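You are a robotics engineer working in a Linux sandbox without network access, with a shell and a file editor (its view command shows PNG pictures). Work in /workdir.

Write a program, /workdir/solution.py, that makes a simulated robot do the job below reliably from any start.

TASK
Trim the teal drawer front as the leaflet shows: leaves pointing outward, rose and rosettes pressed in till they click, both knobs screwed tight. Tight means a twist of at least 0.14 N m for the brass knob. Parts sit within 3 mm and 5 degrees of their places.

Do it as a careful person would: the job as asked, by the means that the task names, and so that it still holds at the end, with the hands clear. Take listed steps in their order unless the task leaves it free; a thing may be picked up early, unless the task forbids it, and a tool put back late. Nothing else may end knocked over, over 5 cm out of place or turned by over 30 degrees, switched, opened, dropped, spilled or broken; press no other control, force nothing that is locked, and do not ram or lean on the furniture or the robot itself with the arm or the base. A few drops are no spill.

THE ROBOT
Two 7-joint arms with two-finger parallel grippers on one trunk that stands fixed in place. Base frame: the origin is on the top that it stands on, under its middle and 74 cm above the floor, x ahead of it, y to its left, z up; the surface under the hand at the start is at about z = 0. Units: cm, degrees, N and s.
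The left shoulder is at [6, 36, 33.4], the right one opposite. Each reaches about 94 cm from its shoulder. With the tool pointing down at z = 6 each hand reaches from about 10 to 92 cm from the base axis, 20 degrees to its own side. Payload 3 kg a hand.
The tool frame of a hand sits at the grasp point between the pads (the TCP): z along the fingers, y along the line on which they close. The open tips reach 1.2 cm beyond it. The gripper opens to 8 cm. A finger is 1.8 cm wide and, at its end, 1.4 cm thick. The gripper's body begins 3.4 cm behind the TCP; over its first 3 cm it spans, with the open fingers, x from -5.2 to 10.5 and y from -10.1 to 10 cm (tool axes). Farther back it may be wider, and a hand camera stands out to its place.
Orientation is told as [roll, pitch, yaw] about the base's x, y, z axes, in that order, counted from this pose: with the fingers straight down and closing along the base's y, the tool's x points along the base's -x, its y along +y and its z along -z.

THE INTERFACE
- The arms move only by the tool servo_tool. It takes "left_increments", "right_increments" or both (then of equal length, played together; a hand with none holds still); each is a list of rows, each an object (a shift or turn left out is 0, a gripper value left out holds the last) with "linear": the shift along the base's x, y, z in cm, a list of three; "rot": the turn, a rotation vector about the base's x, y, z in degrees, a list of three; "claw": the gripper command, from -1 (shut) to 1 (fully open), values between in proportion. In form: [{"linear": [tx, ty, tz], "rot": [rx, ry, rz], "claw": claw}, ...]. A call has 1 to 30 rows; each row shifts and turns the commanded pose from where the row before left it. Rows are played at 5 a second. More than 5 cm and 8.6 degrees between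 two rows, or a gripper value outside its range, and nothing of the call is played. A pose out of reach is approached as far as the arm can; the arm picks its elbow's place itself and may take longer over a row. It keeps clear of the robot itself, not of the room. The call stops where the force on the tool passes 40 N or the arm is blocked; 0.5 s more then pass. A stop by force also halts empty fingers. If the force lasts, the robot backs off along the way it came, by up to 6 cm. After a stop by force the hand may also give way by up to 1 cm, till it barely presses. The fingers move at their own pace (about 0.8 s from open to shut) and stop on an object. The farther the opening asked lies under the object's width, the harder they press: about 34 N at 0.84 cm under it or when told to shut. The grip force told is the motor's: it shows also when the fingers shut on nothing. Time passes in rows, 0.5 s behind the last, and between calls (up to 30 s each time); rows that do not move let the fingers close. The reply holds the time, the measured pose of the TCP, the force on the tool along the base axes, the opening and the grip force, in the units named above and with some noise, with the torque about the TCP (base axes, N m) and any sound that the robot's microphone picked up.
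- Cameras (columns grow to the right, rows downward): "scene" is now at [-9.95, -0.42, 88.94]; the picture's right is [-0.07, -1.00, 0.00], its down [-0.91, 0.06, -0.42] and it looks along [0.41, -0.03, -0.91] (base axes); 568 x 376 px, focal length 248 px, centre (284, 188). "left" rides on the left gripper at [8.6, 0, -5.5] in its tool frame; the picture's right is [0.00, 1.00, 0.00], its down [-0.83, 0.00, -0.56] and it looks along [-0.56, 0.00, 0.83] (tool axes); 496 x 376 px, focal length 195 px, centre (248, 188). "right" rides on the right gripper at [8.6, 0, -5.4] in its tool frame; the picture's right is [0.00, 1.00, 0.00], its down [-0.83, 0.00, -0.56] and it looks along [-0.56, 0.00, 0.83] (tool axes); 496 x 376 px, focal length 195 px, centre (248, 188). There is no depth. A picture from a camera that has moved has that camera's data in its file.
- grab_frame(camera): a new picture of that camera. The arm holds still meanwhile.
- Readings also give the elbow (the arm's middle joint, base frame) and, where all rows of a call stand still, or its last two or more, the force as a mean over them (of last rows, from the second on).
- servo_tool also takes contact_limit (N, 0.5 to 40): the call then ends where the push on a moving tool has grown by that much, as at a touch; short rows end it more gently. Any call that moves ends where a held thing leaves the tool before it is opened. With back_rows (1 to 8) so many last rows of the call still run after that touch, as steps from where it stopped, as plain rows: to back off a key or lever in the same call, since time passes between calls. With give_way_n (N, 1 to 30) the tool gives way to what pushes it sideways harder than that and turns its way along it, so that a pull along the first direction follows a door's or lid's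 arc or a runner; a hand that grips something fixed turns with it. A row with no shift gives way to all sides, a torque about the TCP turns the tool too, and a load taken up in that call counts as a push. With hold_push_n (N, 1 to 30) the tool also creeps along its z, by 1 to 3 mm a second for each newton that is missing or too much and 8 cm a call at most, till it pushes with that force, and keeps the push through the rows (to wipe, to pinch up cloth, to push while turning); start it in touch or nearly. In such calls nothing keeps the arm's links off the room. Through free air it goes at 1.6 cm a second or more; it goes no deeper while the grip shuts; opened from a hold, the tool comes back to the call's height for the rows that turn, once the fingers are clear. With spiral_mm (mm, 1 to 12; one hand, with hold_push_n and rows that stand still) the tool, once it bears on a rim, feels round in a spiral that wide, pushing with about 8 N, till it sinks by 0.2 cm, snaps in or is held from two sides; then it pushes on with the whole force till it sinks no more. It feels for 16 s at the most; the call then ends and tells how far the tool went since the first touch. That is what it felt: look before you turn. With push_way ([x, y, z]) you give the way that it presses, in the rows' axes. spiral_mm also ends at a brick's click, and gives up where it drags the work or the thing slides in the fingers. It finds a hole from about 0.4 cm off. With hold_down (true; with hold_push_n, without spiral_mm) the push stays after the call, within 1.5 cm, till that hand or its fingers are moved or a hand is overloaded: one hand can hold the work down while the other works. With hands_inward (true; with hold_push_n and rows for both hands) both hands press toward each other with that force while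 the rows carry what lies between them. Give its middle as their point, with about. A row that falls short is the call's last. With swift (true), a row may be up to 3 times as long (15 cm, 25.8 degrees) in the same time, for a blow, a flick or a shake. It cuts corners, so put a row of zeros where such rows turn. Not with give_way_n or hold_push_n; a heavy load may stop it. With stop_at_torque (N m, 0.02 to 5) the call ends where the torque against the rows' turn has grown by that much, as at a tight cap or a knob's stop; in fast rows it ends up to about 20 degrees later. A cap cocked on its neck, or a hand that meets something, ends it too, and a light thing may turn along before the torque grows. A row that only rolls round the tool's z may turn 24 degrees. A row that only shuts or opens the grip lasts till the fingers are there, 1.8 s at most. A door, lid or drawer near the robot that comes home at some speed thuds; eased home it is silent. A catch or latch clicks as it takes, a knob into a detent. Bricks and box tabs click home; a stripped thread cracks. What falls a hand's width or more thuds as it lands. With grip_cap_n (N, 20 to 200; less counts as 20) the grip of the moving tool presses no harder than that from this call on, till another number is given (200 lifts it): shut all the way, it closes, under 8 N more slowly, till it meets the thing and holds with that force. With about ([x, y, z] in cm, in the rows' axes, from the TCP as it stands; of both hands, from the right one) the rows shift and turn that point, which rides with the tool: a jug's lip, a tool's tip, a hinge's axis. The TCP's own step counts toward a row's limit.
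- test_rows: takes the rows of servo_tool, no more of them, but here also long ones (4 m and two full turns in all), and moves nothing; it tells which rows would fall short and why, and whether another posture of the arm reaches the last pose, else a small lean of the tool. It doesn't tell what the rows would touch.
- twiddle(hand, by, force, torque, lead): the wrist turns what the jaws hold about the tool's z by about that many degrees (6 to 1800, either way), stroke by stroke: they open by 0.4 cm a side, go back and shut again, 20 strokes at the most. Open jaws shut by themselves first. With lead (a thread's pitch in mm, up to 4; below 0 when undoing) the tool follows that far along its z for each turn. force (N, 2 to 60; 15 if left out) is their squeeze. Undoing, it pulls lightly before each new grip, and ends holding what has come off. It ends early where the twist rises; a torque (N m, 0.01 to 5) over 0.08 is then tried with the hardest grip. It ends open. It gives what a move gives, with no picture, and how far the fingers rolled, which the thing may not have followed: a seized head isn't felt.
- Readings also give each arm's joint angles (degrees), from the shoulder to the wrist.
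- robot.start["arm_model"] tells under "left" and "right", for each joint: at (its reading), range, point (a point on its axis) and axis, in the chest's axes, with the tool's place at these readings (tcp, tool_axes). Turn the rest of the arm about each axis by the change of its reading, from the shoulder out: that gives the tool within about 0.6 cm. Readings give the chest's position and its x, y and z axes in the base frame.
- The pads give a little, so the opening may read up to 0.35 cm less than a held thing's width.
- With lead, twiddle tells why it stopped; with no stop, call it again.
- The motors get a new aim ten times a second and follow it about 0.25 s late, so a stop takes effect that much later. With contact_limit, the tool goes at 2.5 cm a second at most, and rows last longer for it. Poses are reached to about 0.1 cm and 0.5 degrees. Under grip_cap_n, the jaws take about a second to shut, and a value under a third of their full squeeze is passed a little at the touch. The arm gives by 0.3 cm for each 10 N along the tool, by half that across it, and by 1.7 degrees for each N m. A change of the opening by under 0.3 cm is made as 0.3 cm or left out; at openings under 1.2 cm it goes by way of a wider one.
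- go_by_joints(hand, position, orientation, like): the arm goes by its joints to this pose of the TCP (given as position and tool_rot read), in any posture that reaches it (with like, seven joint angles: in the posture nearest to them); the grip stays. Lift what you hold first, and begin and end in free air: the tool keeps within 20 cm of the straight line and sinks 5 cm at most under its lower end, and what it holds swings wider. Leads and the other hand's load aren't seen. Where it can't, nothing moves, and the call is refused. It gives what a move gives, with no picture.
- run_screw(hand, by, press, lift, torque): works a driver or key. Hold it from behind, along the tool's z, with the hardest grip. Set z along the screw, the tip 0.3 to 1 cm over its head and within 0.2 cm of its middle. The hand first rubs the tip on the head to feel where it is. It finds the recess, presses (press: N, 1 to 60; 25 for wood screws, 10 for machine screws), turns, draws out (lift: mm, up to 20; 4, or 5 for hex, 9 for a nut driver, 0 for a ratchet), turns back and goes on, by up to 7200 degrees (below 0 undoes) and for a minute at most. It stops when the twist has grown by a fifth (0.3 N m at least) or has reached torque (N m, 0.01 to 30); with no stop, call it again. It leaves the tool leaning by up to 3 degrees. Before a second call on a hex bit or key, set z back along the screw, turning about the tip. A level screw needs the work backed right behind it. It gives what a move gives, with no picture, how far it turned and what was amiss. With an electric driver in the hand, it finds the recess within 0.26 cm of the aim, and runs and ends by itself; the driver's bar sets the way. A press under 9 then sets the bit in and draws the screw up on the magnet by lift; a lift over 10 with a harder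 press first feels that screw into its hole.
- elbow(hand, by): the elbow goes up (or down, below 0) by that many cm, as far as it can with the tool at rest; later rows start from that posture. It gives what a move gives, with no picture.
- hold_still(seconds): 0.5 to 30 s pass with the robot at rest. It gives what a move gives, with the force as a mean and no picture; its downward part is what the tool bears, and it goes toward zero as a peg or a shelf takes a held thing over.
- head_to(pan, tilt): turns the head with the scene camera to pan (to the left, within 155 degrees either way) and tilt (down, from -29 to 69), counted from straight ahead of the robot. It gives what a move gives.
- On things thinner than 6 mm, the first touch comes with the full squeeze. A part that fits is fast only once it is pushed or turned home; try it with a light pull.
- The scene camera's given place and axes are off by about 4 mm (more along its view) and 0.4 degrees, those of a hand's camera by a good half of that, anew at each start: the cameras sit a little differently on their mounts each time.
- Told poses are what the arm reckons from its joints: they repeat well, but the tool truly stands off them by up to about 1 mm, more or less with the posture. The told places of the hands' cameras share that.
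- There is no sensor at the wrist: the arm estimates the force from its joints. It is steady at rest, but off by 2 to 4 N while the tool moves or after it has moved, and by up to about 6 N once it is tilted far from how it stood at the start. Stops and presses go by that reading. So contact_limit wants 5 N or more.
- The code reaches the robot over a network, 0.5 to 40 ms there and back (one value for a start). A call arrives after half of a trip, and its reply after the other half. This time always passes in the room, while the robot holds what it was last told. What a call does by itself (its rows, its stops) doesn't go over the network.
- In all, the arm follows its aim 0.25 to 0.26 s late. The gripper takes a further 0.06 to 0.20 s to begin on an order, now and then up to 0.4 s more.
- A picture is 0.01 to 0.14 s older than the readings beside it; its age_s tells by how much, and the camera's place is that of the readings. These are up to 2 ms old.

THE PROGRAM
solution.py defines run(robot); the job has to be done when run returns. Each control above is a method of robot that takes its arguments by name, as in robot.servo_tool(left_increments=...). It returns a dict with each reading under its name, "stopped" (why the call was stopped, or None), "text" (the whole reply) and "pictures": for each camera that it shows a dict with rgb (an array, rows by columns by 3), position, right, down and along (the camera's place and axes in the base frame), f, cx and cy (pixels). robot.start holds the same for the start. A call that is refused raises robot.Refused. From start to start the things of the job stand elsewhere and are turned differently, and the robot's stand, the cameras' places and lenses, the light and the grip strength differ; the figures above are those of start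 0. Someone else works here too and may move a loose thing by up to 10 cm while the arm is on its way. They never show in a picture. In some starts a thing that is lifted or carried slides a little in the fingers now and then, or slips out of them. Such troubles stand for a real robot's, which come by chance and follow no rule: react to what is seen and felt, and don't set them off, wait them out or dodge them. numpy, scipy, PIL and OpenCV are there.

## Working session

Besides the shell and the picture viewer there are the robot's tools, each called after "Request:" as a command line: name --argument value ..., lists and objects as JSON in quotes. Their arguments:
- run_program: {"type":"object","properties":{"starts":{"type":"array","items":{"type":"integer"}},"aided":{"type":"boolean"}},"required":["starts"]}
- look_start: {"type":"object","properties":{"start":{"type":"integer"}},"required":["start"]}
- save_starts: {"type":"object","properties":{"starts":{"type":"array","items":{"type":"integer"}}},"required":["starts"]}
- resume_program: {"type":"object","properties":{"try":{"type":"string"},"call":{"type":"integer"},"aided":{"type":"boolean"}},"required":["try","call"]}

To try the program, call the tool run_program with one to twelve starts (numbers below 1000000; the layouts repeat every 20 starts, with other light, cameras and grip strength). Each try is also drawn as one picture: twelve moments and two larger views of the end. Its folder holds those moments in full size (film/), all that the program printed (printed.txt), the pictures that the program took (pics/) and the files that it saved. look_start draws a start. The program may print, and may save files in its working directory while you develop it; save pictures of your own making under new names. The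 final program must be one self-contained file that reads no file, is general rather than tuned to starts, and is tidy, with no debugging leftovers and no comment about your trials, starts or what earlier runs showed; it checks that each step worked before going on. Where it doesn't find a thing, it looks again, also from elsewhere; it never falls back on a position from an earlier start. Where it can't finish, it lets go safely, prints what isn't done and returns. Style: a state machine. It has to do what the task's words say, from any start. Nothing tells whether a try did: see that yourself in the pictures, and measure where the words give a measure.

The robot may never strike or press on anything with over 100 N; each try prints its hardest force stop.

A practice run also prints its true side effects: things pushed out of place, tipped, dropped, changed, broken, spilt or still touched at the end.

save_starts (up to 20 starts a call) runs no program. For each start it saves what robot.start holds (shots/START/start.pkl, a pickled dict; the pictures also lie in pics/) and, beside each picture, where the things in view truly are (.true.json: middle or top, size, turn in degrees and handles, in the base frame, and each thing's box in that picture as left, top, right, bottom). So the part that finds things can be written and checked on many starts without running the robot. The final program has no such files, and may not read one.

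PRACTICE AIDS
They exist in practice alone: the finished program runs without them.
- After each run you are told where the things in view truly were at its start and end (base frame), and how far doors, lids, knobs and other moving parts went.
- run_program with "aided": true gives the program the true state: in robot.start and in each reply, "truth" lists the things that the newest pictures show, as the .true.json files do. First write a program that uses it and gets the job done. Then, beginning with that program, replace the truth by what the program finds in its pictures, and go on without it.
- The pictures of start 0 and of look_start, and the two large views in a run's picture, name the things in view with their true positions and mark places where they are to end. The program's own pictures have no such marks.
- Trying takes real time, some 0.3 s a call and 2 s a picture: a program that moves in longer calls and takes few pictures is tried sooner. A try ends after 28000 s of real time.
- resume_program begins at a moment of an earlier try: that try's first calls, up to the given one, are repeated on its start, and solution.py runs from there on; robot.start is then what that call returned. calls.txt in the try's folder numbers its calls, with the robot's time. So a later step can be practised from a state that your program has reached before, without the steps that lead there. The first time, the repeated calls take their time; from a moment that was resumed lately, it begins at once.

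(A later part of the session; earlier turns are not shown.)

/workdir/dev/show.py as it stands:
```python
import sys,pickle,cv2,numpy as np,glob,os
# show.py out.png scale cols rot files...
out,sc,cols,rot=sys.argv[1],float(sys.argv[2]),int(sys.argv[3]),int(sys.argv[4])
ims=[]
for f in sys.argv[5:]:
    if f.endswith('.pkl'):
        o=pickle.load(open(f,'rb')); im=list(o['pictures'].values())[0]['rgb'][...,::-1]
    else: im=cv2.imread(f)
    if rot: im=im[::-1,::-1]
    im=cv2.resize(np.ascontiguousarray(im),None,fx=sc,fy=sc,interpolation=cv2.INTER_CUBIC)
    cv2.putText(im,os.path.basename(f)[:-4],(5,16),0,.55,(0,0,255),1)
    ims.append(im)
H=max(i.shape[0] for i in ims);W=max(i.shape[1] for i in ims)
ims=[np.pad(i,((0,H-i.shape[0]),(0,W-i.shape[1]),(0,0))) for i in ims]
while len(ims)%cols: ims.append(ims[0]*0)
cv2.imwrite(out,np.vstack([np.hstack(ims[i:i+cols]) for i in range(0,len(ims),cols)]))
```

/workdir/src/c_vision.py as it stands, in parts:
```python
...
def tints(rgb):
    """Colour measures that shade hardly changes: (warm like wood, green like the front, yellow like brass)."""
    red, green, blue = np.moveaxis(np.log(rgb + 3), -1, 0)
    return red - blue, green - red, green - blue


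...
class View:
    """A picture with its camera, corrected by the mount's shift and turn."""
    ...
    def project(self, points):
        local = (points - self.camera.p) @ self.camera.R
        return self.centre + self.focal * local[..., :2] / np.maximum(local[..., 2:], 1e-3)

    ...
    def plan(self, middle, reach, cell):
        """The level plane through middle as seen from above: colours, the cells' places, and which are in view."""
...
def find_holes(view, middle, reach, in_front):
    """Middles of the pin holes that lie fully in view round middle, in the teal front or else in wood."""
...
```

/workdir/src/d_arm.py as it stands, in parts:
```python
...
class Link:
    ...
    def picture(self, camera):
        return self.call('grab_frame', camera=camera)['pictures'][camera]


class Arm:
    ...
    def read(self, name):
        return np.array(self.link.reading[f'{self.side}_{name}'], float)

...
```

Request:
run_program --starts '[1,4]'

```text
start 1: the program ran to its end; ended at 57 s after 35 calls; force stops 0; side effects: none; picture: runs/011_start1/film.png
truly, at the start (base frame, cm): long beaded moulding middle [28.5, 31.0, 3.0], turned 0.0 degrees; long beaded moulding middle [28.5, 26.0, 3.0], turned 0.0 degrees; short beaded moulding middle [24.5, 21.0, 3.0], turned 0.0 degrees; short beaded moulding middle [24.5, 16.0, 3.0], turned 0.0 degrees; cast leaf middle [35.4, 21.0, 2.9], turned 0.0 degrees; cast leaf middle [35.4, 16.0, 2.9], turned 0.0 degrees; small cast rosette middle [20.5, -31.5, 3.3], turned -90.0 degrees; small cast rosette middle [28.0, -31.5, 3.3], turned -90.0 degrees; large cast rose middle [28.0, -38.5, 3.6], turned -90.0 degrees; brass knob middle [35.5, -31.5, 3.9], turned -90.0 degrees; brass knob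 middle [35.5, -38.5, 3.9], turned -90.0 degrees; drawer front leaflet middle [61.0, -7.5, 13.3], turned -90.0 degrees; trim carrying board middle [32.5, -7.5, 1.4], turned -90.0 degrees; drawer front middle [26.0, -7.5, 2.4], turned -90.0 degrees
truly, at the end (base frame, cm): long beaded moulding middle [28.5, 31.0, 3.0], turned 0.0 degrees; long beaded moulding middle [28.5, 26.0, 3.0], turned 0.0 degrees; short beaded moulding middle [24.5, 21.0, 3.0], turned 0.0 degrees; short beaded moulding middle [24.5, 16.0, 3.0], turned 0.0 degrees; cast leaf middle [35.4, 21.0, 2.9], turned 0.0 degrees; cast leaf middle [35.4, 16.0, 2.9], turned 0.0 degrees; small cast rosette middle [20.5, -31.5, 3.3], turned -90.0 degrees; small cast rosette middle [28.0, -31.5, 3.3], turned -90.0 degrees; large cast rose middle [28.0, -38.5, 3.6], turned -90.0 degrees; brass knob middle [35.5, -31.5, 3.9], turned -90.0 degrees; brass knob middle [35.5, -38.5, 3.9], turned -90.0 degrees
left z seen 3.25 felt 3.25 [ 0.41 -0.06 -0.04  0.11 -0.06 -0.03] [25.97 -7.35  3.25] -0.2
right z seen 3.25 felt 3.31 [-0.14  0.07 -0.02 -0.04 -0.03 -0.06] [26.   -7.55  3.31] -0.09

start 4: the program ran to its end; ended at 59 s after 35 calls; force stops 0; side effects: none; picture: runs/011_start4/film.png
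truly, at the start (base frame, cm): long beaded moulding middle [33.5, 46.0, 3.0], turned 0.0 degrees; long beaded moulding middle [33.5, 41.0, 3.0], turned 0.0 degrees; short beaded moulding middle [29.5, 36.0, 3.0], turned 0.0 degrees; short beaded moulding middle [29.5, 31.0, 3.0], turned 0.0 degrees; cast leaf middle [40.3, 36.0, 2.9], turned 0.0 degrees; cast leaf middle [40.3, 31.0, 2.9], turned 0.0 degrees; small cast rosette middle [25.5, -16.5, 3.3], turned -90.0 degrees; small cast rosette middle [25.5, -23.5, 3.3], turned -90.0 degrees; small cast rosette middle [25.5, -30.5, 3.3], turned -90.0 degrees; small cast rosette middle [33.0, -16.5, 3.3], turned -90.0 degrees; large cast rose middle [33.0, -23.5, 3.6], turned -90.0 degrees; brass knob middle [40.5, -16.5, 3.9], turned -90.0 degrees; brass knob middle [40.5, -23.5, 3.9], turned -90.0 degrees; drawer front leaflet middle [66.0, 7.5, 13.3], turned -90.0 degrees; trim carrying board middle [37.5, 7.5, 1.4], turned -90.0 degrees; drawer front middle [31.0, 7.5, 2.4], turned -90.0 degrees
truly, at the end (base frame, cm): long beaded moulding middle [33.5, 46.0, 3.0], turned 0.0 degrees; long beaded moulding middle [33.5, 41.0, 3.0], turned 0.0 degrees; short beaded moulding middle [29.5, 36.0, 3.0], turned 0.0 degrees; short beaded moulding middle [29.5, 31.0, 3.0], turned 0.0 degrees; cast leaf middle [40.3, 36.0, 2.9], turned 0.0 degrees; cast leaf middle [40.3, 31.0, 2.9], turned 0.0 degrees; small cast rosette middle [25.5, -16.5, 3.3], turned -90.0 degrees; small cast rosette middle [25.5, -23.5, 3.3], turned -90.0 degrees; small cast rosette middle [25.5, -30.5, 3.3], turned -90.0 degrees; small cast rosette middle [33.0, -16.5, 3.3], turned -90.0 degrees; large cast rose middle [33.0, -23.5, 3.6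], turned -90.0 degrees; brass knob middle [40.5, -16.5, 3.9], turned -90.0 degrees; brass knob middle [40.5, -23.5, 3.9], turned -90.0 degrees
left z seen 3.05 felt 3.31 [-0.09  0.13 -0.23 -0.04 -0.02  0.04] [30.91  7.55  3.31] -0.08
right z seen 3.69 felt 3.32 [ 0.11 -0.16  0.33  0.04  0.21  0.13] [31.06  7.43  3.32] -0.12
```

```bash
cd /workdir; cut -c1-200 runs/011_start1/log.txt
```

```text
1    3.8 servo l 41.98 48.01 29.95 | -0.2 -0.3 -0.1 F 2.8 -0.9 2.1 g 7.99 0.1   
2    4.7 servo r 41.98 -47.98 30.06 | 0.0 0.0 0.0 F -0.1 0.3 0.4 g 7.99 0.2   
3    7.1 go_by l 47.38 20.65 25.24 | 4.4 -2.5 0.8 F 0.3 1.3 -0.2 g 7.99 0.0 [23, -12, -1, 145, -7, 46, 28]  
4    9.5 go_by l 29.18 -7.25 17.29 | 0.0 0.0 0.5 F 0.9 1.4 -0.6 g 7.99 0.0 [41, 5, 21, 139, -3, 36, 65]  
5   picture p001_left_cal
6   12.9 go_by l 25.15 -9.31 14.25 | 0.1 -0.1 -89.4 F 2.4 1.5 1.3 g 7.99 0.1 [30, 11, 36, 139, -13, 32, -13]  
7   picture p002_left_cal
8   15.7 go_by l 22.08 -7.35 15.27 | 0.0 0.0 -179.6 F 0.9 0.6 -0.3 g 7.99 0.0 [0, 11, 68, 144, -18, 33, -97]  
9   picture p003_left_cal
10   17.3 servo l 22.1 -7.34 15.26 | 0.0 0.0 -179.5 F 1.5 0.4 -0.2 g 1.99 0.1   
11   19.4 servo l 28.99 -7.42 5.47 | -0.1 0.0 179.7 F 1.0 2.3 0.7 g 1.99 0.1   
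12   22.5 servo l 29.06 -7.39 4.45 | -0.1 0.0 179.8 F 1.6 0.3 2.2 g 1.99 0.0  {'contact_limit': 6} stopped in row 13 (left hand): TOUCH
13   24.4 servo l 28.97 -7.35 11.44 | -0.1 0.1 179.9 F 1.8 0.8 -0.9 g 1.99 0.1   
14   26.0 servo l 28.96 -7.37 11.43 | -0.1 0.1 179.9 F 1.8 0.9 -0.8 g 7.99 0.0   
15   29.3 go_by l 32.09 23.64 18.26 | 0.0 25.0 0.0 F 2.9 -1.5 1.2 g 7.99 0.1 [19, -16, 2, 159, 10, 62, 14]  
16   picture p004_left_tray
17   30.5 go_by l 38.08 19.62 23.24 | 0.2 25.2 0.1 F 0.6 1.3 -0.9 g 7.99 0.0 [20, -10, 3, 144, 10, 70, 17]  
18   picture p005_left_tray
19   32.5 go_by l 42.02 47.99 29.98 | -0.1 -0.2 -0.1 F 1.5 -1.2 -0.1 g 7.99 0.0 [-18, -28, -1, 152, 0, 56, -18]  
20   35.0 go_by r 29.94 -7.36 17.24 | -0.1 -0.1 0.0 F 0.3 1.0 0.6 g 7.99 0.0 [46, -13, 4, 160, 2, 32, 49]  
21   picture p006_right_cal
22   37.8 go_by r 25.99 -5.38 14.25 | 0.0 -0.1 89.9 F 1.0 0.9 -0.4 g 7.99 0.0 [58, -8, -2, 162, -1, 26, -33]  
23   picture p007_right_cal
24   40.3 go_by r 22.95 -7.36 15.28 | -0.1 0.2 179.8 F 0.1 -0.5 -0.1 g 7.99 0.0 [88, -18, -34, 168, -22, 30, -106]  
25   picture p008_right_cal
26   41.9 servo r 22.96 -7.37 15.26 | 0.0 0.1 179.7 F 0.1 -0.5 0.1 g 1.97 0.0   
27   44.1 servo r 29.11 -7.5 5.4 | 0.0 -0.1 179.8 F 0.9 0.9 -0.3 g 1.97 0.0   
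28   46.9 servo r 28.92 -7.45 4.51 | 0.0 0.0 -179.7 F 0.0 0.7 0.5 g 1.97 0.1  {'contact_limit': 6} stopped in row 11 (right hand): TOUCH
29   48.8 servo r 29.03 -7.64 11.41 | 0.1 0.0 179.8 F 0.0 0.7 0.3 g 1.97 0.1   
30   50.4 servo r 29.03 -7.57 11.42 | 0.1 0.0 179.8 F 0.4 0.9 0.7 g 7.98 0.1   
31   54.0 go_by r 31.93 -38.58 18.25 | -0.1 24.9 -0.3 F -0.7 2.3 0.4 g 7.98 0.1 [-4, -21, -1, 162, -2, 63, -3]  
32   picture p009_right_tray
33   55.1 go_by r 37.93 -34.52 23.27 | -0.2 25.0 -0.1 F 0.4 1.6 -0.5 g 7.98 0.0 [2, -16, 0, 150, 1, 72, 2]  
34   picture p010_right_tray
35   56.5 go_by r 41.95 -48.03 30.01 | 0.2 0.0 0.2 F -0.7 1.2 -1.2 g 7.98 0.0 [-18, -28, -1, 152, 0, 56, -18]  
```

Request:
run_program --starts '[2,3,5,8,11,13,15,16,19]'

```text
start 2: the program ran to its end; ended at 58 s after 35 calls; force stops 0; side effects: none; picture: runs/012_start2/film.png
truly, at the start (base frame, cm): long beaded moulding middle [33.5, 36.0, 3.0], turned 0.0 degrees; long beaded moulding middle [33.5, 31.0, 3.0], turned 0.0 degrees; short beaded moulding middle [29.5, 26.0, 3.0], turned 0.0 degrees; short beaded moulding middle [29.5, 21.0, 3.0], turned 0.0 degrees; cast leaf middle [40.4, 26.0, 2.9], turned 0.0 degrees; cast leaf middle [40.4, 21.0, 2.9], turned 0.0 degrees; small cast rosette middle [25.5, -26.5, 3.3], turned -90.0 degrees; small cast rosette middle [25.5, -33.5, 3.3], turned -90.0 degrees; small cast rosette middle [25.5, -40.5, 3.3], turned -90.0 degrees; small cast rosette middle [33.0, -26.5, 3.3], turned -90.0 degrees; large cast rose middle [33.0, -33.5, 3.6], turned -90.0 degrees; brass knob middle [40.5, -26.5, 3.9], turned -90.0 degrees; brass knob middle [40.5, -33.5, 3.9], turned -90.0 degrees; drawer front leaflet middle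 [66.4, -0.3, 13.3], turned -90.0 degrees; trim carrying board middle [37.5, -2.5, 1.4], turned -90.0 degrees
truly, at the end (base frame, cm): long beaded moulding middle [33.5, 36.0, 3.0], turned 0.0 degrees; long beaded moulding middle [33.5, 31.0, 3.0], turned 0.0 degrees; short beaded moulding middle [29.5, 26.0, 3.0], turned 0.0 degrees; short beaded moulding middle [29.5, 21.0, 3.0], turned 0.0 degrees; cast leaf middle [40.4, 26.0, 2.9], turned 0.0 degrees; cast leaf middle [40.4, 21.0, 2.9], turned 0.0 degrees; small cast rosette middle [25.5, -26.5, 3.3], turned -90.0 degrees; small cast rosette middle [25.5, -33.5, 3.3], turned -90.0 degrees; small cast rosette middle [25.5, -40.5, 3.3], turned -90.0 degrees; small cast rosette middle [33.0, -26.5, 3.3], turned -90.0 degrees; large cast rose middle [33.0, -33.5, 3.6], turned -90.0 degrees; brass knob middle [40.5, -26.5, 3.9], turned -90.0 degrees; brass knob middle [40.5, -33.5, 3.9], turned -90.0 degrees
left z seen 3.47 felt 3.33 [-0.01  0.02  0.19  0.04  0.03 -0.01] [30.87 -2.56  3.33] -0.36
right z seen 2.90 felt 3.28 [ 0.02  0.04 -0.41 -0.18 -0.17 -0.15] [31.06 -2.48  3.28] -0.61

start 3: the program ran to its end; ended at 58 s after 36 calls; force stops 0; side effects: none; picture: runs/012_start3/film.png
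truly, at the start (base frame, cm): long beaded moulding middle [28.5, 41.0, 3.0], turned 0.0 degrees; long beaded moulding middle [28.5, 36.0, 3.0], turned 0.0 degrees; short beaded moulding middle [24.5, 31.0, 3.0], turned 0.0 degrees; short beaded moulding middle [24.5, 26.0, 3.0], turned 0.0 degrees; cast leaf middle [35.4, 31.0, 2.9], turned 0.0 degrees; cast leaf middle [35.4, 26.0, 2.9], turned 0.0 degrees; small cast rosette middle [20.5, -21.5, 3.3], turned -90.0 degrees; small cast rosette middle [20.5, -28.5, 3.3], turned -90.0 degrees; small cast rosette middle [20.5, -35.5, 3.3], turned -90.0 degrees; small cast rosette middle [28.0, -21.5, 3.3], turned -90.0 degrees; large cast rose middle [28.0, -28.5, 3.6], turned -90.0 degrees; brass knob middle [35.5, -21.5, 3.9], turned -90.0 degrees; brass knob middle [35.5, -28.5, 3.9], turned -90.0 degrees; drawer front leaflet middle [61.4, 1.4, 13.3], turned -91.0 degrees; trim carrying board middle [32.5, 2.5, 1.4], turned -90.0 degrees; drawer front middle [26.0, 2.5, 2.4], turned -90.0 degrees
truly, at the end (base frame, cm): long beaded moulding middle [28.5, 41.0, 3.0], turned 0.0 degrees; long beaded moulding middle [28.5, 36.0, 3.0], turned 0.0 degrees; short beaded moulding middle [24.5, 31.0, 3.0], turned 0.0 degrees; short beaded moulding middle [24.5, 26.0, 3.0], turned 0.0 degrees; cast leaf middle [35.4, 31.0, 2.9], turned 0.0 degrees; cast leaf middle [35.4, 26.0, 2.9], turned 0.0 degrees; small cast rosette middle [20.5, -21.5, 3.3], turned -90.0 degrees; small cast rosette middle [20.5, -28.5, 3.3], turned -90.0 degrees; small cast rosette middle [20.5, -35.5, 3.3], turned -90.0 degrees; small cast rosette middle [28.0, -21.5, 3.3], turned -90.0 degrees; large cast rose middle [28.0, -28.5, 3.6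], turned -90.0 degrees; brass knob middle [35.5, -21.5, 3.9], turned -90.0 degrees; brass knob middle [35.5, -28.5, 3.9], turned -90.0 degrees
left z seen 3.60 felt 3.34 [ 0.06 -0.23  0.16 -0.23  0.14  0.1 ] [25.95  2.47  3.34] 0.14
right z seen 3.79 felt 3.40 [-0.26 -0.04  0.44 -0.13  0.01  0.  ] [25.92  2.54  3.4 ] 0.19

start 5: the program ran to its end; ended at 60 s after 36 calls; force stops 0; side effects: none; picture: runs/012_start5/film.png
truly, at the start (base frame, cm): long beaded moulding middle [33.5, 41.0, 3.0], turned 0.0 degrees; long beaded moulding middle [33.5, 36.0, 3.0], turned 0.0 degrees; short beaded moulding middle [29.5, 31.0, 3.0], turned 0.0 degrees; short beaded moulding middle [29.5, 26.0, 3.0], turned 0.0 degrees; cast leaf middle [40.4, 31.0, 2.9], turned 0.0 degrees; cast leaf middle [40.4, 26.0, 2.9], turned 0.0 degrees; small cast rosette middle [25.5, -21.5, 3.3], turned -90.0 degrees; small cast rosette middle [25.5, -28.5, 3.3], turned -90.0 degrees; small cast rosette middle [25.5, -35.5, 3.3], turned -90.0 degrees; small cast rosette middle [33.0, -21.5, 3.3], turned -90.0 degrees; large cast rose middle [33.0, -28.5, 3.6], turned -90.0 degrees; brass knob middle [40.5, -21.5, 3.9], turned -90.0 degrees; brass knob middle [40.5, -28.5, 3.9], turned -90.0 degrees; drawer front leaflet middle [66.0, 2.5, 13.3], turned -90.0 degrees; trim carrying board middle [37.5, 2.5, 1.4], turned -90.0 degrees
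truly, at the end (base frame, cm): long beaded moulding middle [33.5, 41.0, 3.0], turned 0.0 degrees; long beaded moulding middle [33.5, 36.0, 3.0], turned 0.0 degrees; short beaded moulding middle [29.5, 31.0, 3.0], turned 0.0 degrees; short beaded moulding middle [29.5, 26.0, 3.0], turned 0.0 degrees; cast leaf middle [40.4, 31.0, 2.9], turned 0.0 degrees; cast leaf middle [40.4, 26.0, 2.9], turned 0.0 degrees; small cast rosette middle [25.5, -21.5, 3.3], turned -90.0 degrees; small cast rosette middle [25.5, -28.5, 3.3], turned -90.0 degrees; small cast rosette middle [25.5, -35.5, 3.3], turned -90.0 degrees; small cast rosette middle [33.0, -21.5, 3.3], turned -90.0 degrees; large cast rose middle [33.0, -28.5, 3.6], turned -90.0 degrees; brass knob middle [40.5, -21.5, 3.9], turned -90.0 degrees; brass knob middle [40.5, -28.5, 3.9], turned -90.0 degrees
left z seen 3.21 felt 3.32 [ 0.16  0.22  0.01 -0.05 -0.04 -0.05] [31.07  2.41  3.32] 0.09
right z seen 3.49 felt 3.34 [-0.16 -0.04  0.15 -0.02 -0.01 -0.03] [30.96  2.53  3.34] -0.09

start 8: the program ran to its end; ended at 59 s after 36 calls; force stops 0; side effects: none; picture: runs/012_start8/film.png
truly, at the start (base frame, cm): long beaded moulding middle [28.5, 36.0, 3.0], turned 0.0 degrees; long beaded moulding middle [28.5, 31.0, 3.0], turned 0.0 degrees; short beaded moulding middle [24.5, 26.0, 3.0], turned 0.0 degrees; short beaded moulding middle [24.5, 21.0, 3.0], turned 0.0 degrees; cast leaf middle [35.3, 26.0, 2.9], turned 0.0 degrees; cast leaf middle [35.3, 21.0, 2.9], turned 0.0 degrees; small cast rosette middle [20.5, -26.5, 3.3], turned -90.0 degrees; small cast rosette middle [20.5, -33.5, 3.3], turned -90.0 degrees; small cast rosette middle [28.0, -26.5, 3.3], turned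 -90.0 degrees; large cast rose middle [28.0, -33.5, 3.6], turned -90.0 degrees; brass knob middle [35.5, -26.5, 3.9], turned -90.0 degrees; brass knob middle [35.5, -33.5, 3.9], turned -90.0 degrees; drawer front leaflet middle [61.0, -2.5, 13.3], turned -90.0 degrees; trim carrying board middle [32.5, -2.5, 1.4], turned -90.0 degrees
truly, at the end (base frame, cm): long beaded moulding middle [28.5, 36.0, 3.0], turned 0.0 degrees; long beaded moulding middle [28.5, 31.0, 3.0], turned 0.0 degrees; short beaded moulding middle [24.5, 26.0, 3.0], turned 0.0 degrees; short beaded moulding middle [24.5, 21.0, 3.0], turned 0.0 degrees; cast leaf middle [35.3, 26.0, 2.9], turned 0.0 degrees; cast leaf middle [35.3, 21.0, 2.9], turned 0.0 degrees; small cast rosette middle [20.5, -26.5, 3.3], turned -90.0 degrees; small cast rosette middle [20.5, -33.5, 3.3], turned -90.0 degrees; small cast rosette middle [28.0, -26.5, 3.3], turned -90.0 degrees; large cast rose middle [28.0, -33.5, 3.6], turned -90.0 degrees; brass knob middle [35.5, -26.5, 3.9], turned -90.0 degrees; brass knob middle [35.5, -33.5, 3.9], turned -90.0 degrees
left z seen 3.70 felt 3.34 [ 0.02 -0.03  0.4  -0.04 -0.1  -0.03] [26.08 -2.61  3.34] -0.37
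right z seen 3.61 felt 3.37 [ 0.02 -0.11  0.21 -0.03 -0.23 -0.16] [25.92 -2.48  3.37] 0.01

start 11: the program ran to its end; ended at 58 s after 35 calls; force stops 0; side effects: none; picture: runs/012_start11/film.png
truly, at the start (base frame, cm): long beaded moulding middle [33.5, 31.0, 3.0], turned 0.0 degrees; long beaded moulding middle [33.5, 26.0, 3.0], turned 0.0 degrees; short beaded moulding middle [29.5, 21.0, 3.0], turned 0.0 degrees; short beaded moulding middle [29.5, 16.0, 3.0], turned 0.0 degrees; cast leaf middle [40.3, 21.0, 2.9], turned 0.0 degrees; cast leaf middle [40.3, 16.0, 2.9], turned 0.0 degrees; small cast rosette middle [25.5, -31.5, 3.3], turned -90.0 degrees; small cast rosette middle [25.5, -38.5, 3.3], turned -90.0 degrees; small cast rosette middle [25.5, -45.5, 3.3], turned -90.0 degrees; small cast rosette middle [33.0, -31.5, 3.3], turned -90.0 degrees; large cast rose middle [33.0, -38.5, 3.6], turned -90.0 degrees; brass knob middle [40.5, -31.5, 3.9], turned -90.0 degrees; brass knob middle [40.5, -38.5, 3.9], turned -90.0 degrees; drawer front leaflet middle [66.0, -7.5, 13.3], turned -90.0 degrees; trim carrying board middle [37.5, -7.5, 1.4], turned -90.0 degrees; drawer front middle [31.0, -7.5, 2.4], turned -90.0 degrees
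truly, at the end (base frame, cm): long beaded moulding middle [33.5, 31.0, 3.0], turned 0.0 degrees; long beaded moulding middle [33.5, 26.0, 3.0], turned 0.0 degrees; short beaded moulding middle [29.5, 21.0, 3.0], turned 0.0 degrees; short beaded moulding middle [29.5, 16.0, 3.0], turned 0.0 degrees; cast leaf middle [40.3, 21.0, 2.9], turned 0.0 degrees; cast leaf middle [40.3, 16.0, 2.9], turned 0.0 degrees; small cast rosette middle [25.5, -31.5, 3.3], turned -90.0 degrees; small cast rosette middle [25.5, -38.5, 3.3], turned -90.0 degrees; small cast rosette middle [33.0, -31.5, 3.3], turned -90.0 degrees; large cast rose middle [33.0, -38.5, 3.6], turned -90.0 degrees; brass knob middle [40.5, -31.5, 3.9], turned -90.0 degrees; brass knob middle [40.5, -38.5, 3.9], turned -90.0 degrees
left z seen 3.32 felt 3.33 [ 0.04  0.   -0.02  0.21  0.   -0.01] [31.04 -7.37  3.33] 0.14
right z seen 3.46 felt 3.30 [-0.02 -0.    0.18 -0.1   0.29  0.16] [31.01 -7.56  3.3 ] 0.22

start 13: the program ran to its end; ended at 57 s after 36 calls; force stops 0; side effects: none; picture: runs/012_start13/film.png
truly, at the start (base frame, cm): long beaded moulding middle [28.5, 36.0, 3.0], turned 0.0 degrees; long beaded moulding middle [28.5, 31.0, 3.0], turned 0.0 degrees; short beaded moulding middle [24.5, 26.0, 3.0], turned 0.0 degrees; short beaded moulding middle [24.5, 21.0, 3.0], turned 0.0 degrees; cast leaf middle [35.3, 26.0, 2.9], turned 0.0 degrees; cast leaf middle [35.3, 21.0, 2.9], turned 0.0 degrees; small cast rosette middle [20.5, -26.5, 3.3], turned -90.0 degrees; small cast rosette middle [20.5, -33.5, 3.3], turned -90.0 degrees; small cast rosette middle [28.0, -26.5, 3.3], turned -90.0 degrees; large cast rose middle [28.0, -33.5, 3.6], turned -90.0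 degrees; brass knob middle [35.5, -26.5, 3.9], turned -90.0 degrees; brass knob middle [35.5, -33.5, 3.9], turned -90.0 degrees; drawer front leaflet middle [61.0, -2.5, 13.3], turned -90.0 degrees; trim carrying board middle [32.5, -2.5, 1.4], turned -90.0 degrees
truly, at the end (base frame, cm): long beaded moulding middle [28.5, 36.0, 3.0], turned 0.0 degrees; long beaded moulding middle [28.5, 31.0, 3.0], turned 0.0 degrees; short beaded moulding middle [24.5, 26.0, 3.0], turned 0.0 degrees; short beaded moulding middle [24.5, 21.0, 3.0], turned 0.0 degrees; cast leaf middle [35.3, 26.0, 2.9], turned 0.0 degrees; cast leaf middle [35.3, 21.0, 2.9], turned 0.0 degrees; small cast rosette middle [20.5, -26.5, 3.3], turned -90.0 degrees; small cast rosette middle [20.5, -33.5, 3.3], turned -90.0 degrees; small cast rosette middle [28.0, -26.5, 3.3], turned -90.0 degrees; large cast rose middle [28.0, -33.5, 3.6], turned -90.0 degrees; brass knob middle [35.5, -26.5, 3.9], turned -90.0 degrees; brass knob middle [35.5, -33.5, 3.9], turned -90.0 degrees
left z seen 3.07 felt 3.32 [ 0.07 -0.06 -0.33  0.06 -0.02  0.02] [26.05 -2.38  3.32] 0.1
right z seen 3.50 felt 3.36 [-0.05  0.01  0.16  0.12 -0.    0.07] [25.99 -2.48  3.36] 0.04

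start 15: the program ran to its end; ended at 57 s after 36 calls; force stops 0; side effects: none; picture: runs/012_start15/film.png
truly, at the start (base frame, cm): long beaded moulding middle [28.5, 36.0, 3.0], turned 0.0 degrees; long beaded moulding middle [28.5, 31.0, 3.0], turned 0.0 degrees; short beaded moulding middle [24.5, 26.0, 3.0], turned 0.0 degrees; short beaded moulding middle [24.5, 21.0, 3.0], turned 0.0 degrees; cast leaf middle [35.4, 26.0, 2.9], turned 0.0 degrees; cast leaf middle [35.4, 21.0, 2.9], turned 0.0 degrees; small cast rosette middle [20.5, -26.5, 3.3], turned -90.0 degrees; small cast rosette middle [20.5, -33.5, 3.3], turned -90.0 degrees; small cast rosette middle [28.0, -26.5, 3.3], turned -90.0 degrees; large cast rose middle [28.0, -33.5, 3.6], turned -90.0 degrees; brass knob middle [35.5, -26.5, 3.9], turned -90.0 degrees; brass knob middle [35.5, -33.5, 3.9], turned -90.0 degrees; drawer front leaflet middle [61.0, -2.5, 13.3], turned -90.0 degrees
truly, at the end (base frame, cm): long beaded moulding middle [28.5, 36.0, 3.0], turned 0.0 degrees; long beaded moulding middle [28.5, 31.0, 3.0], turned 0.0 degrees; short beaded moulding middle [24.5, 26.0, 3.0], turned 0.0 degrees; short beaded moulding middle [24.5, 21.0, 3.0], turned 0.0 degrees; cast leaf middle [35.4, 26.0, 2.9], turned 0.0 degrees; cast leaf middle [35.4, 21.0, 2.9], turned 0.0 degrees; small cast rosette middle [20.5, -26.5, 3.3], turned -90.0 degrees; small cast rosette middle [20.5, -33.5, 3.3], turned -90.0 degrees; small cast rosette middle [28.0, -26.5, 3.3], turned -90.0 degrees; large cast rose middle [28.0, -33.5, 3.6], turned -90.0 degrees; brass knob middle [35.5, -26.5, 3.9], turned -90.0 degrees; brass knob middle [35.5, -33.5, 3.9],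 turned -90.0 degrees
left z seen 2.96 felt 3.34 [ 0.21  0.08 -0.39  0.13  0.12  0.01] [26.1  -2.54  3.34] -0.15
right z seen 3.35 felt 3.37 [-0.06 -0.12 -0.11  0.14  0.08  0.07] [25.97 -2.42  3.37] -0.14

start 16: the program ran to its end; ended at 60 s after 35 calls; force stops 0; side effects: none; picture: runs/012_start16/film.png
truly, at the start (base frame, cm): long beaded moulding middle [33.5, 36.0, 3.0], turned 0.0 degrees; long beaded moulding middle [33.5, 31.0, 3.0], turned 0.0 degrees; short beaded moulding middle [29.5, 26.0, 3.0], turned 0.0 degrees; short beaded moulding middle [29.5, 21.0, 3.0], turned 0.0 degrees; cast leaf middle [40.4, 26.0, 2.9], turned 0.0 degrees; cast leaf middle [40.4, 21.0, 2.9], turned 0.0 degrees; small cast rosette middle [25.5, -26.5, 3.3], turned -90.0 degrees; small cast rosette middle [25.5, -33.5, 3.3], turned -90.0 degrees; small cast rosette middle [25.5, -40.5, 3.3], turned -90.0 degrees; small cast rosette middle [33.0, -26.5, 3.3], turned -90.0 degrees; large cast rose middle [33.0, -33.5, 3.6], turned -90.0 degrees; brass knob middle [40.5, -26.5, 3.9], turned -90.0 degrees; brass knob middle [40.5, -33.5, 3.9], turned -90.0 degrees; drawer front leaflet middle [66.0, -2.5, 13.3], turned -90.0 degrees; trim carrying board middle [37.5, -2.5, 1.4], turned -90.0 degrees
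truly, at the end (base frame, cm): long beaded moulding middle [33.5, 36.0, 3.0], turned 0.0 degrees; long beaded moulding middle [33.5, 31.0, 3.0], turned 0.0 degrees; short beaded moulding middle [29.5, 26.0, 3.0], turned 0.0 degrees; short beaded moulding middle [29.5, 21.0, 3.0], turned 0.0 degrees; cast leaf middle [40.4, 26.0, 2.9], turned 0.0 degrees; cast leaf middle [40.4, 21.0, 2.9], turned 0.0 degrees; small cast rosette middle [25.5, -26.5, 3.3], turned -90.0 degrees; small cast rosette middle [25.5, -33.5, 3.3], turned -90.0 degrees; small cast rosette middle [33.0, -26.5, 3.3], turned -90.0 degrees; large cast rose middle [33.0, -33.5, 3.6], turned -90.0 degrees; brass knob middle [40.5, -26.5, 3.9], turned -90.0 degrees; brass knob middle [40.5, -33.5, 3.9], turned -90.0 degrees
left z seen 3.52 felt 3.36 [-0.15 -0.06  0.15  0.01  0.14  0.13] [31.07 -2.54  3.36] -0.01
right z seen 3.43 felt 3.31 [-0.16 -0.1   0.08 -0.06  0.02  0.02] [30.92 -2.51  3.31] 0.01

start 19: the program ran to its end; ended at 58 s after 36 calls; force stops 0; side effects: none; picture: runs/012_start19/film.png
truly, at the start (base frame, cm): long beaded moulding middle [28.5, 36.0, 3.0], turned 0.0 degrees; long beaded moulding middle [28.5, 31.0, 3.0], turned 0.0 degrees; short beaded moulding middle [24.5, 26.0, 3.0], turned 0.0 degrees; short beaded moulding middle [24.5, 21.0, 3.0], turned 0.0 degrees; cast leaf middle [35.4, 26.0, 2.9], turned 0.0 degrees; cast leaf middle [35.4, 21.0, 2.9], turned 0.0 degrees; small cast rosette middle [20.5, -26.5, 3.3], turned -90.0 degrees; small cast rosette middle [20.5, -33.5, 3.3], turned -90.0 degrees; small cast rosette middle [28.0, -26.5, 3.3], turned -90.0 degrees; large cast rose middle [28.0, -33.5, 3.6], turned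 -90.0 degrees; brass knob middle [35.5, -26.5, 3.9], turned -90.0 degrees; brass knob middle [35.5, -33.5, 3.9], turned -90.0 degrees; drawer front leaflet middle [61.0, -2.5, 13.3], turned -90.0 degrees; trim carrying board middle [32.5, -2.5, 1.4], turned -90.0 degrees; drawer front middle [26.0, -2.5, 2.4], turned -90.0 degrees
truly, at the end (base frame, cm): long beaded moulding middle [28.5, 36.0, 3.0], turned 0.0 degrees; long beaded moulding middle [28.5, 31.0, 3.0], turned 0.0 degrees; short beaded moulding middle [24.5, 26.0, 3.0], turned 0.0 degrees; short beaded moulding middle [24.5, 21.0, 3.0], turned 0.0 degrees; cast leaf middle [35.4, 26.0, 2.9], turned 0.0 degrees; cast leaf middle [35.4, 21.0, 2.9], turned 0.0 degrees; small cast rosette middle [20.5, -26.5, 3.3], turned -90.0 degrees; small cast rosette middle [20.5, -33.5, 3.3], turned -90.0 degrees; small cast rosette middle [28.0, -26.5, 3.3], turned -90.0 degrees; large cast rose middle [28.0, -33.5, 3.6], turned -90.0 degrees; brass knob middle [35.5, -26.5, 3.9], turned -90.0 degrees; brass knob middle [35.5, -33.5, 3.9], turned -90.0 degrees
left z seen 3.55 felt 3.35 [ 0.16 -0.01  0.23 -0.05  0.02  0.01] [26.1  -2.43  3.35] 0.05
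right z seen 2.98 felt 3.26 [ 0.04  0.11 -0.27 -0.06  0.06  0.06] [25.94 -2.6   3.26] 0.23
```

```bash
cd /workdir; grep -h REFUSED runs/012*/log.txt; python3 dev/show.py v/a.png 0.75 4 0 runs/01[12]_start*/p004_left_tray.pkl runs/011_start1/p005_left_tray.pkl;  python3 dev/show.py v/b.png 0.75 4 0 runs/01[12]_start*/p009_right_tray.pkl runs/011_start1/p010_right_tray.pkl
```

```text
(no output)
```

View /workdir/v/a.png

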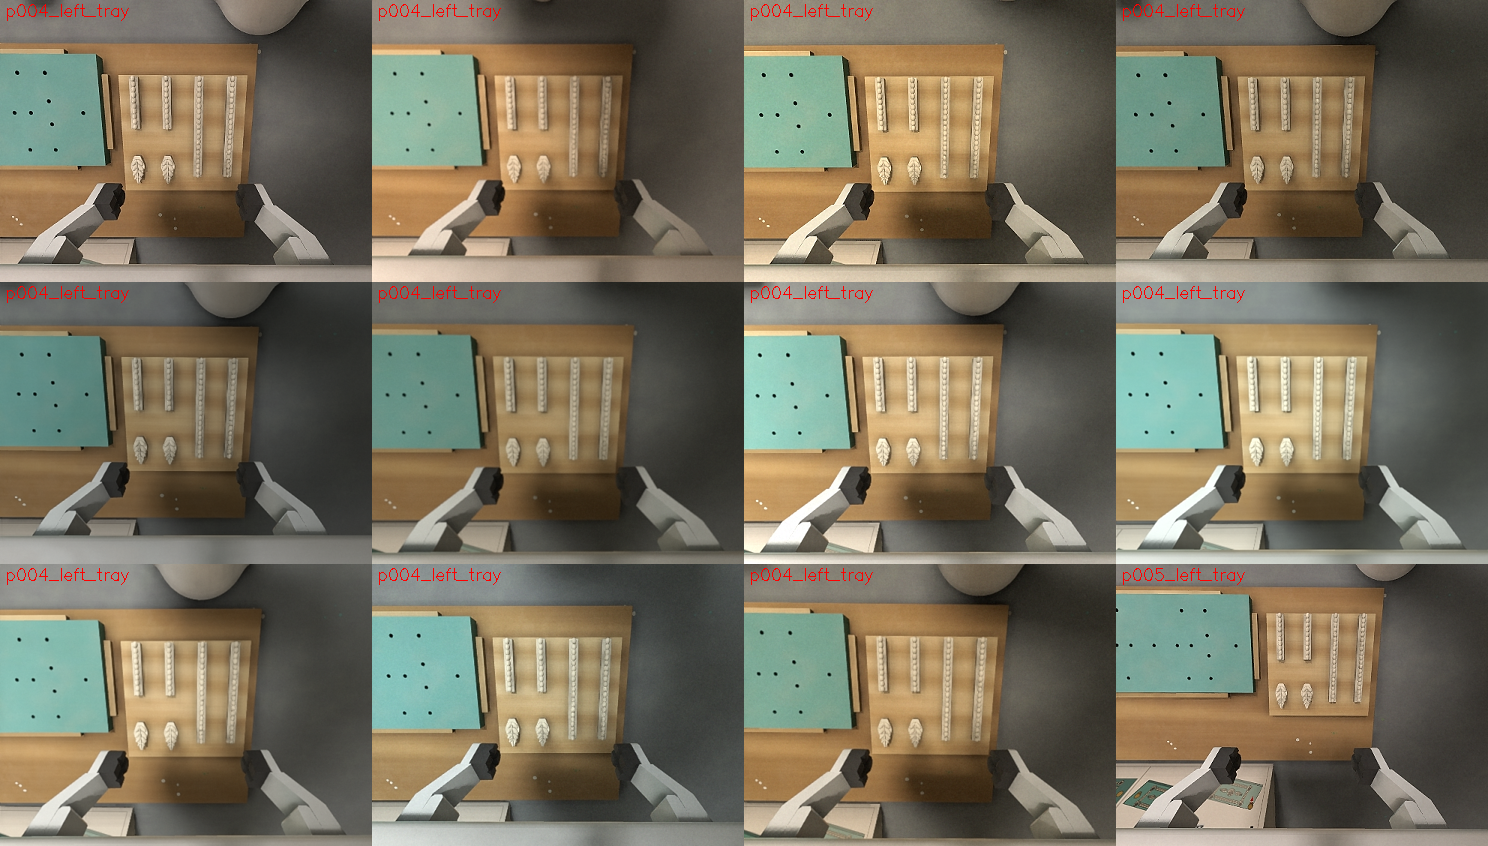

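View /workdir/v/b.png

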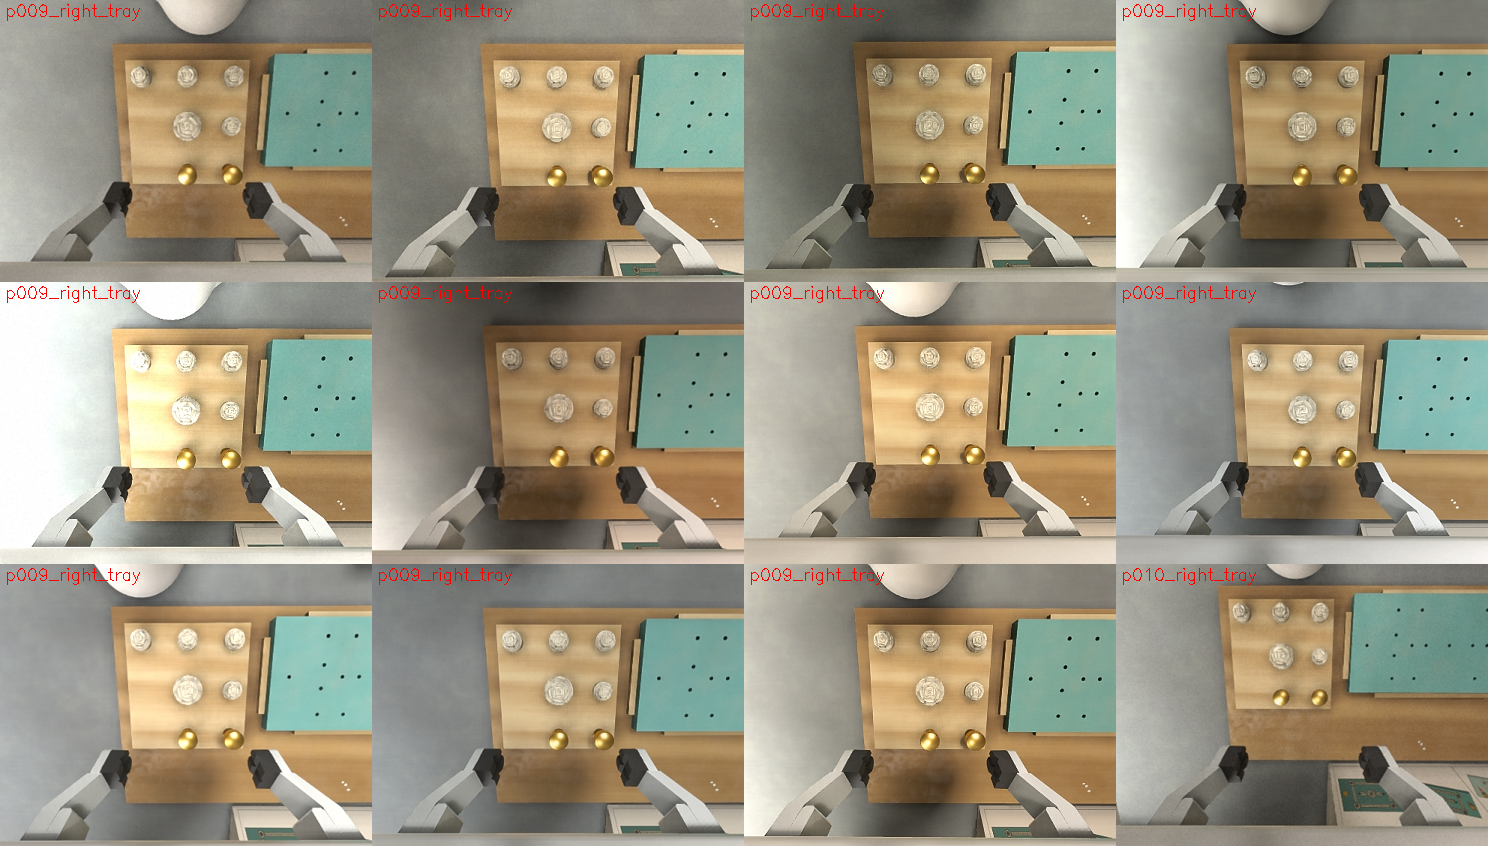

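```bash
cd /workdir; cat > dev/t3.py <<'E'
import pickle,glob,time
exec(open('src/a_head.py').read()+open('src/c_vision.py').read())
ims=[]
for d in sorted(glob.glob('runs/01[12]_start*')):
    for h,f,sg in (('left','p004_left_tray',1),('right','p009_right_tray',-1)):
        m,fp,yaw=pickle.load(open(f'{d}/{h}_mount.pkl','rb'))
        v=View(pickle.load(open(f'{d}/{f}.pkl','rb'))['pictures'][h],m)
        rgb,pl,seen=v.plan(fp+[2,31*sg,0.2],(14,15),.1)
        w,g,y=tints(rgb)
        ims.append(cv2.applyColorMap(np.clip((w+.2)/1.4*255,0,255).astype(np.uint8),cv2.COLORMAP_TURBO)[::-1,::-1])
        def at(x,yy,a): i,j=int((x-2+14)/.1),int((yy-31*sg+15)/.1); return np.median(a[i-4:i+5,j-4:j+5])
        if sg>0: print(d[-7:],h,'part %.2f %.2f wood %.2f %.2f %.2f'%(at(9.3,28.5,w),at(2,38.5,w),at(4.5,26,w),at(9,36,w),at(-4,31,w)),'green part %.2f wood %.2f front %.2f'%(at(9.3,28.5,g),at(4.5,26,g),at(3,17,g)),end=' | ')
        else: print('part %.2f %.2f wood %.2f %.2f %.2f'%(at(2,-31,w),at(-5.5,-38,w),at(5,-38,w),at(-2,-27,w),at(9,-36,w)),'yellow knob %.2f wood %.2f board %.2f'%(at(8.8,-31,y),at(-2,-27,y),at(13,-25,y)))
ims+=[ims[0]*0]*2
cv2.imwrite('v/a.png',cv2.resize(np.vstack([np.hstack(ims[i:i+6]) for i in range(0,24,6)]),None,fx=.85,fy=.85))
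E
python3 dev/t3.py
```

```text
_start1 left part 0.24 0.27 wood 0.55 0.53 0.58 green part -0.10 wood -0.21 front 0.31 | part 0.23 0.22 wood 0.47 0.63 0.55 yellow knob 0.80 wood 0.42 board 0.39
_start4 left part 0.34 0.39 wood 0.63 0.65 0.66 green part -0.14 wood -0.24 front 0.24 | part 0.23 0.23 wood 0.48 0.61 0.62 yellow knob 0.80 wood 0.40 board 0.40
start11 left part 0.34 0.36 wood 0.64 0.62 0.65 green part -0.11 wood -0.22 front 0.28 | part 0.25 0.28 wood 0.54 0.64 0.64 yellow knob 0.87 wood 0.44 board 0.43
start13 left part 0.30 0.30 wood 0.60 0.58 0.61 green part -0.10 wood -0.21 front 0.31 | part 0.25 0.25 wood 0.51 0.64 0.64 yellow knob 0.83 wood 0.43 board 0.45
start15 left part 0.18 0.19 wood 0.48 0.46 0.49 green part -0.05 wood -0.15 front 0.38 | part 0.06 0.02 wood 0.15 0.54 0.42 yellow knob 0.81 wood 0.36 board 0.37
start16 left part 0.23 0.24 wood 0.53 0.52 0.54 green part -0.06 wood -0.17 front 0.34 | part 0.29 0.29 wood 0.55 0.67 0.67 yellow knob 0.84 wood 0.42 board 0.42
start19 left part 0.22 0.22 wood 0.50 0.49 0.52 green part -0.07 wood -0.17 front 0.31 | part 0.22 0.23 wood 0.48 0.66 0.62 yellow knob 0.84 wood 0.43 board 0.43
_start2 left part 0.15 0.16 wood 0.42 0.41 0.44 green part -0.02 wood -0.12 front 0.37 | part 0.15 0.12 wood 0.40 0.52 0.51 yellow knob 0.74 wood 0.34 board 0.36
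_start3 left part 0.20 0.21 wood 0.47 0.47 0.51 green part -0.06 wood -0.16 front 0.32 | part 0.15 0.17 wood 0.40 0.55 0.52 yellow knob 0.73 wood 0.35 board 0.38
_start5 left part 0.14 0.15 wood 0.41 0.42 0.44 green part -0.02 wood -0.12 front 0.37 | part 0.16 0.15 wood 0.40 0.55 0.52 yellow knob 0.73 wood 0.36 board 0.38
_start8 left part 0.30 0.31 wood 0.59 0.58 0.60 green part -0.10 wood -0.21 front 0.28 | part 0.26 0.27 wood 0.50 0.64 0.61 yellow knob 0.84 wood 0.41 board 0.42
```

View /workdir/v/a.png

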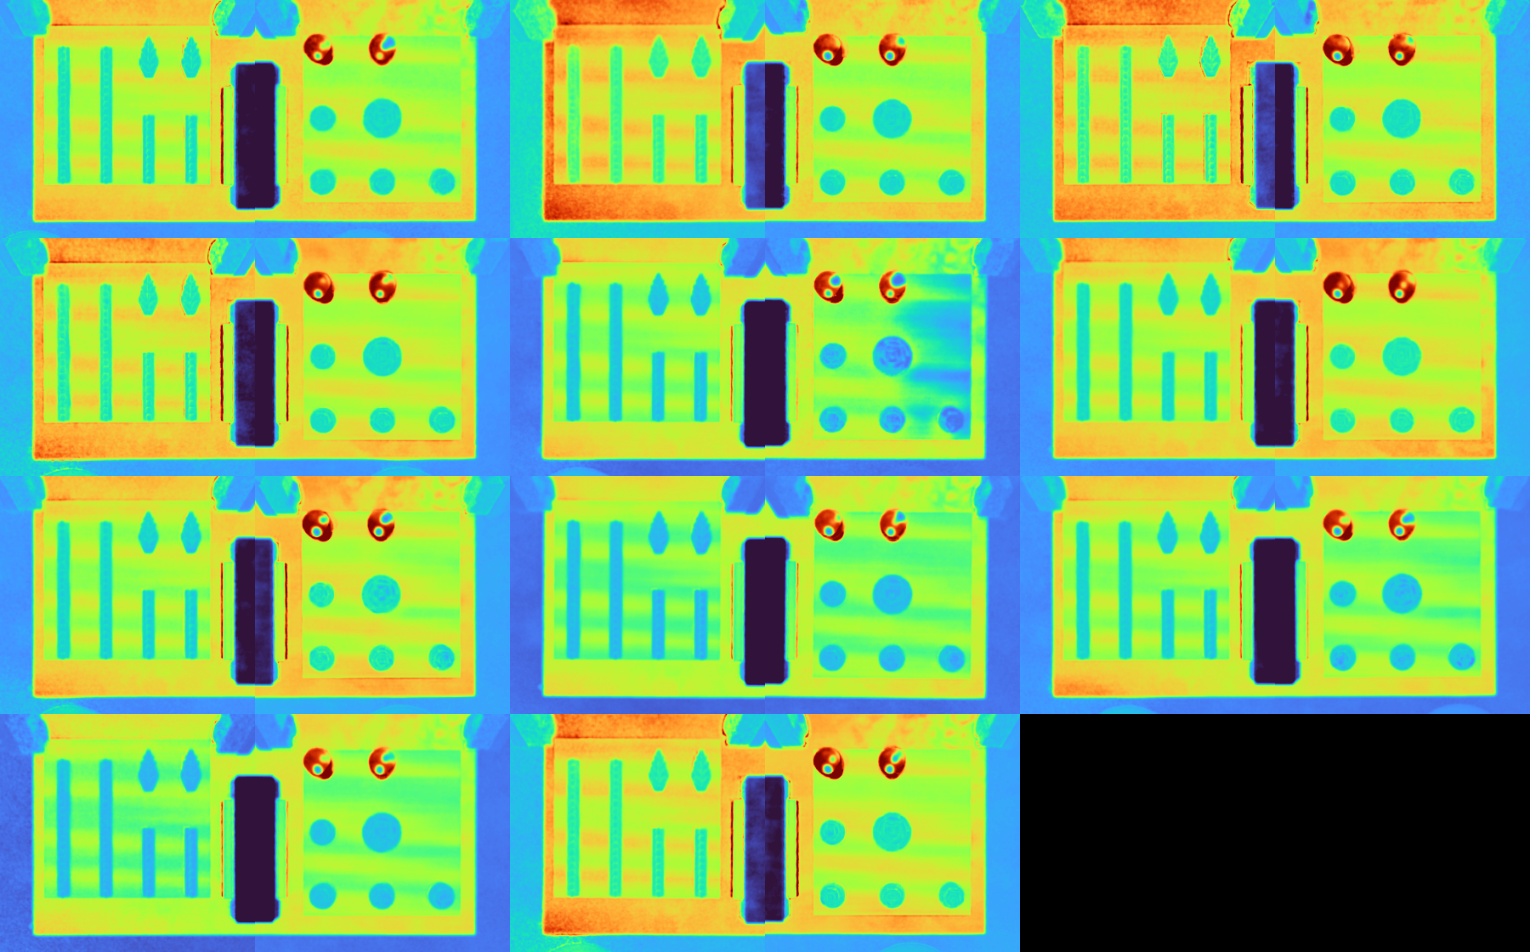

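```bash
cd /workdir; cat > dev/t4.py <<'E'
import pickle,glob,time
exec(open('src/a_head.py').read()+open('src/c_vision.py').read())
def P(f): return list(pickle.load(open(f'runs/{f}.pkl','rb'))['pictures'].values())[0]
ML=np.array([0.047,-0.083,0.033,0.021,0.009,-0.012]); MR=np.array([ 0.257,0.081,0.,-0.059,-0.081,0.202])
v=View(P('008_start0/leaf1_d'),ML); print('tray holes',find_holes(v,np.array([35,21,2.7]),5,False))
ims=[]
def crop(f,m,c,r,s=6):
    v=View(P(f),m); u=v.project(np.array(c)).astype(int); im=v.picture['rgb'][max(0,u[1]-r):u[1]+r,u[0]-r:u[0]+r,::-1][::-1,::-1]
    im=np.clip((im/255.)**.7*255,0,255).astype(np.uint8)
    ims.append(cv2.resize(im,(480,480),interpolation=cv2.INTER_CUBIC))
def plan(f,m,c):
    v=View(P(f),m); rgb,pl,_=v.plan(np.array(c),3,6/480); im=np.clip((rgb/255)**.7*255,0,255).astype(np.uint8)[::-1,::-1,::-1].copy()
    for k in range(0,480,80): im[k,::4]=255; im[::4,k]=255
    ims.append(im)
plan('008_start0/leaf1_b',ML,[35.6,21,2.7]); plan('008_start0/leaf1_a',ML,[35.6,21,2.7])
m=pickle.load(open('runs/012_start11/left_mount.pkl','rb'))[0]; plan('012_start11/p005_left_tray',m,[40.6,21,3.2])
crop('008_start0/leaf1_b',ML,[35.6,26,3.2],50); crop('007_start0/knob_b',MR,[35.5,-33.5,4.3],50); crop('007_start0/rose_b',MR,[28,-33.5,3.8],55)
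crop('007_start0/rose_b',MR,[20.5,-33.5,3.5],45);crop('008_start0/leaf1_bb',ML,[35,31,3.3],45)
im=P('012_start15/p009_right_tray')['rgb'][60:260,150:350,::-1]; ims.append(cv2.resize(im,(480,480),interpolation=cv2.INTER_CUBIC))
cv2.imwrite('v/a.png',np.vstack([np.hstack(ims[i:i+3]) for i in range(0,9,3)]))
E
python3 dev/t4.py
```

```text
tray holes [[34.2959477  20.85123772  2.70000001]
 [36.88961021 20.85815473  2.69999989]]
```

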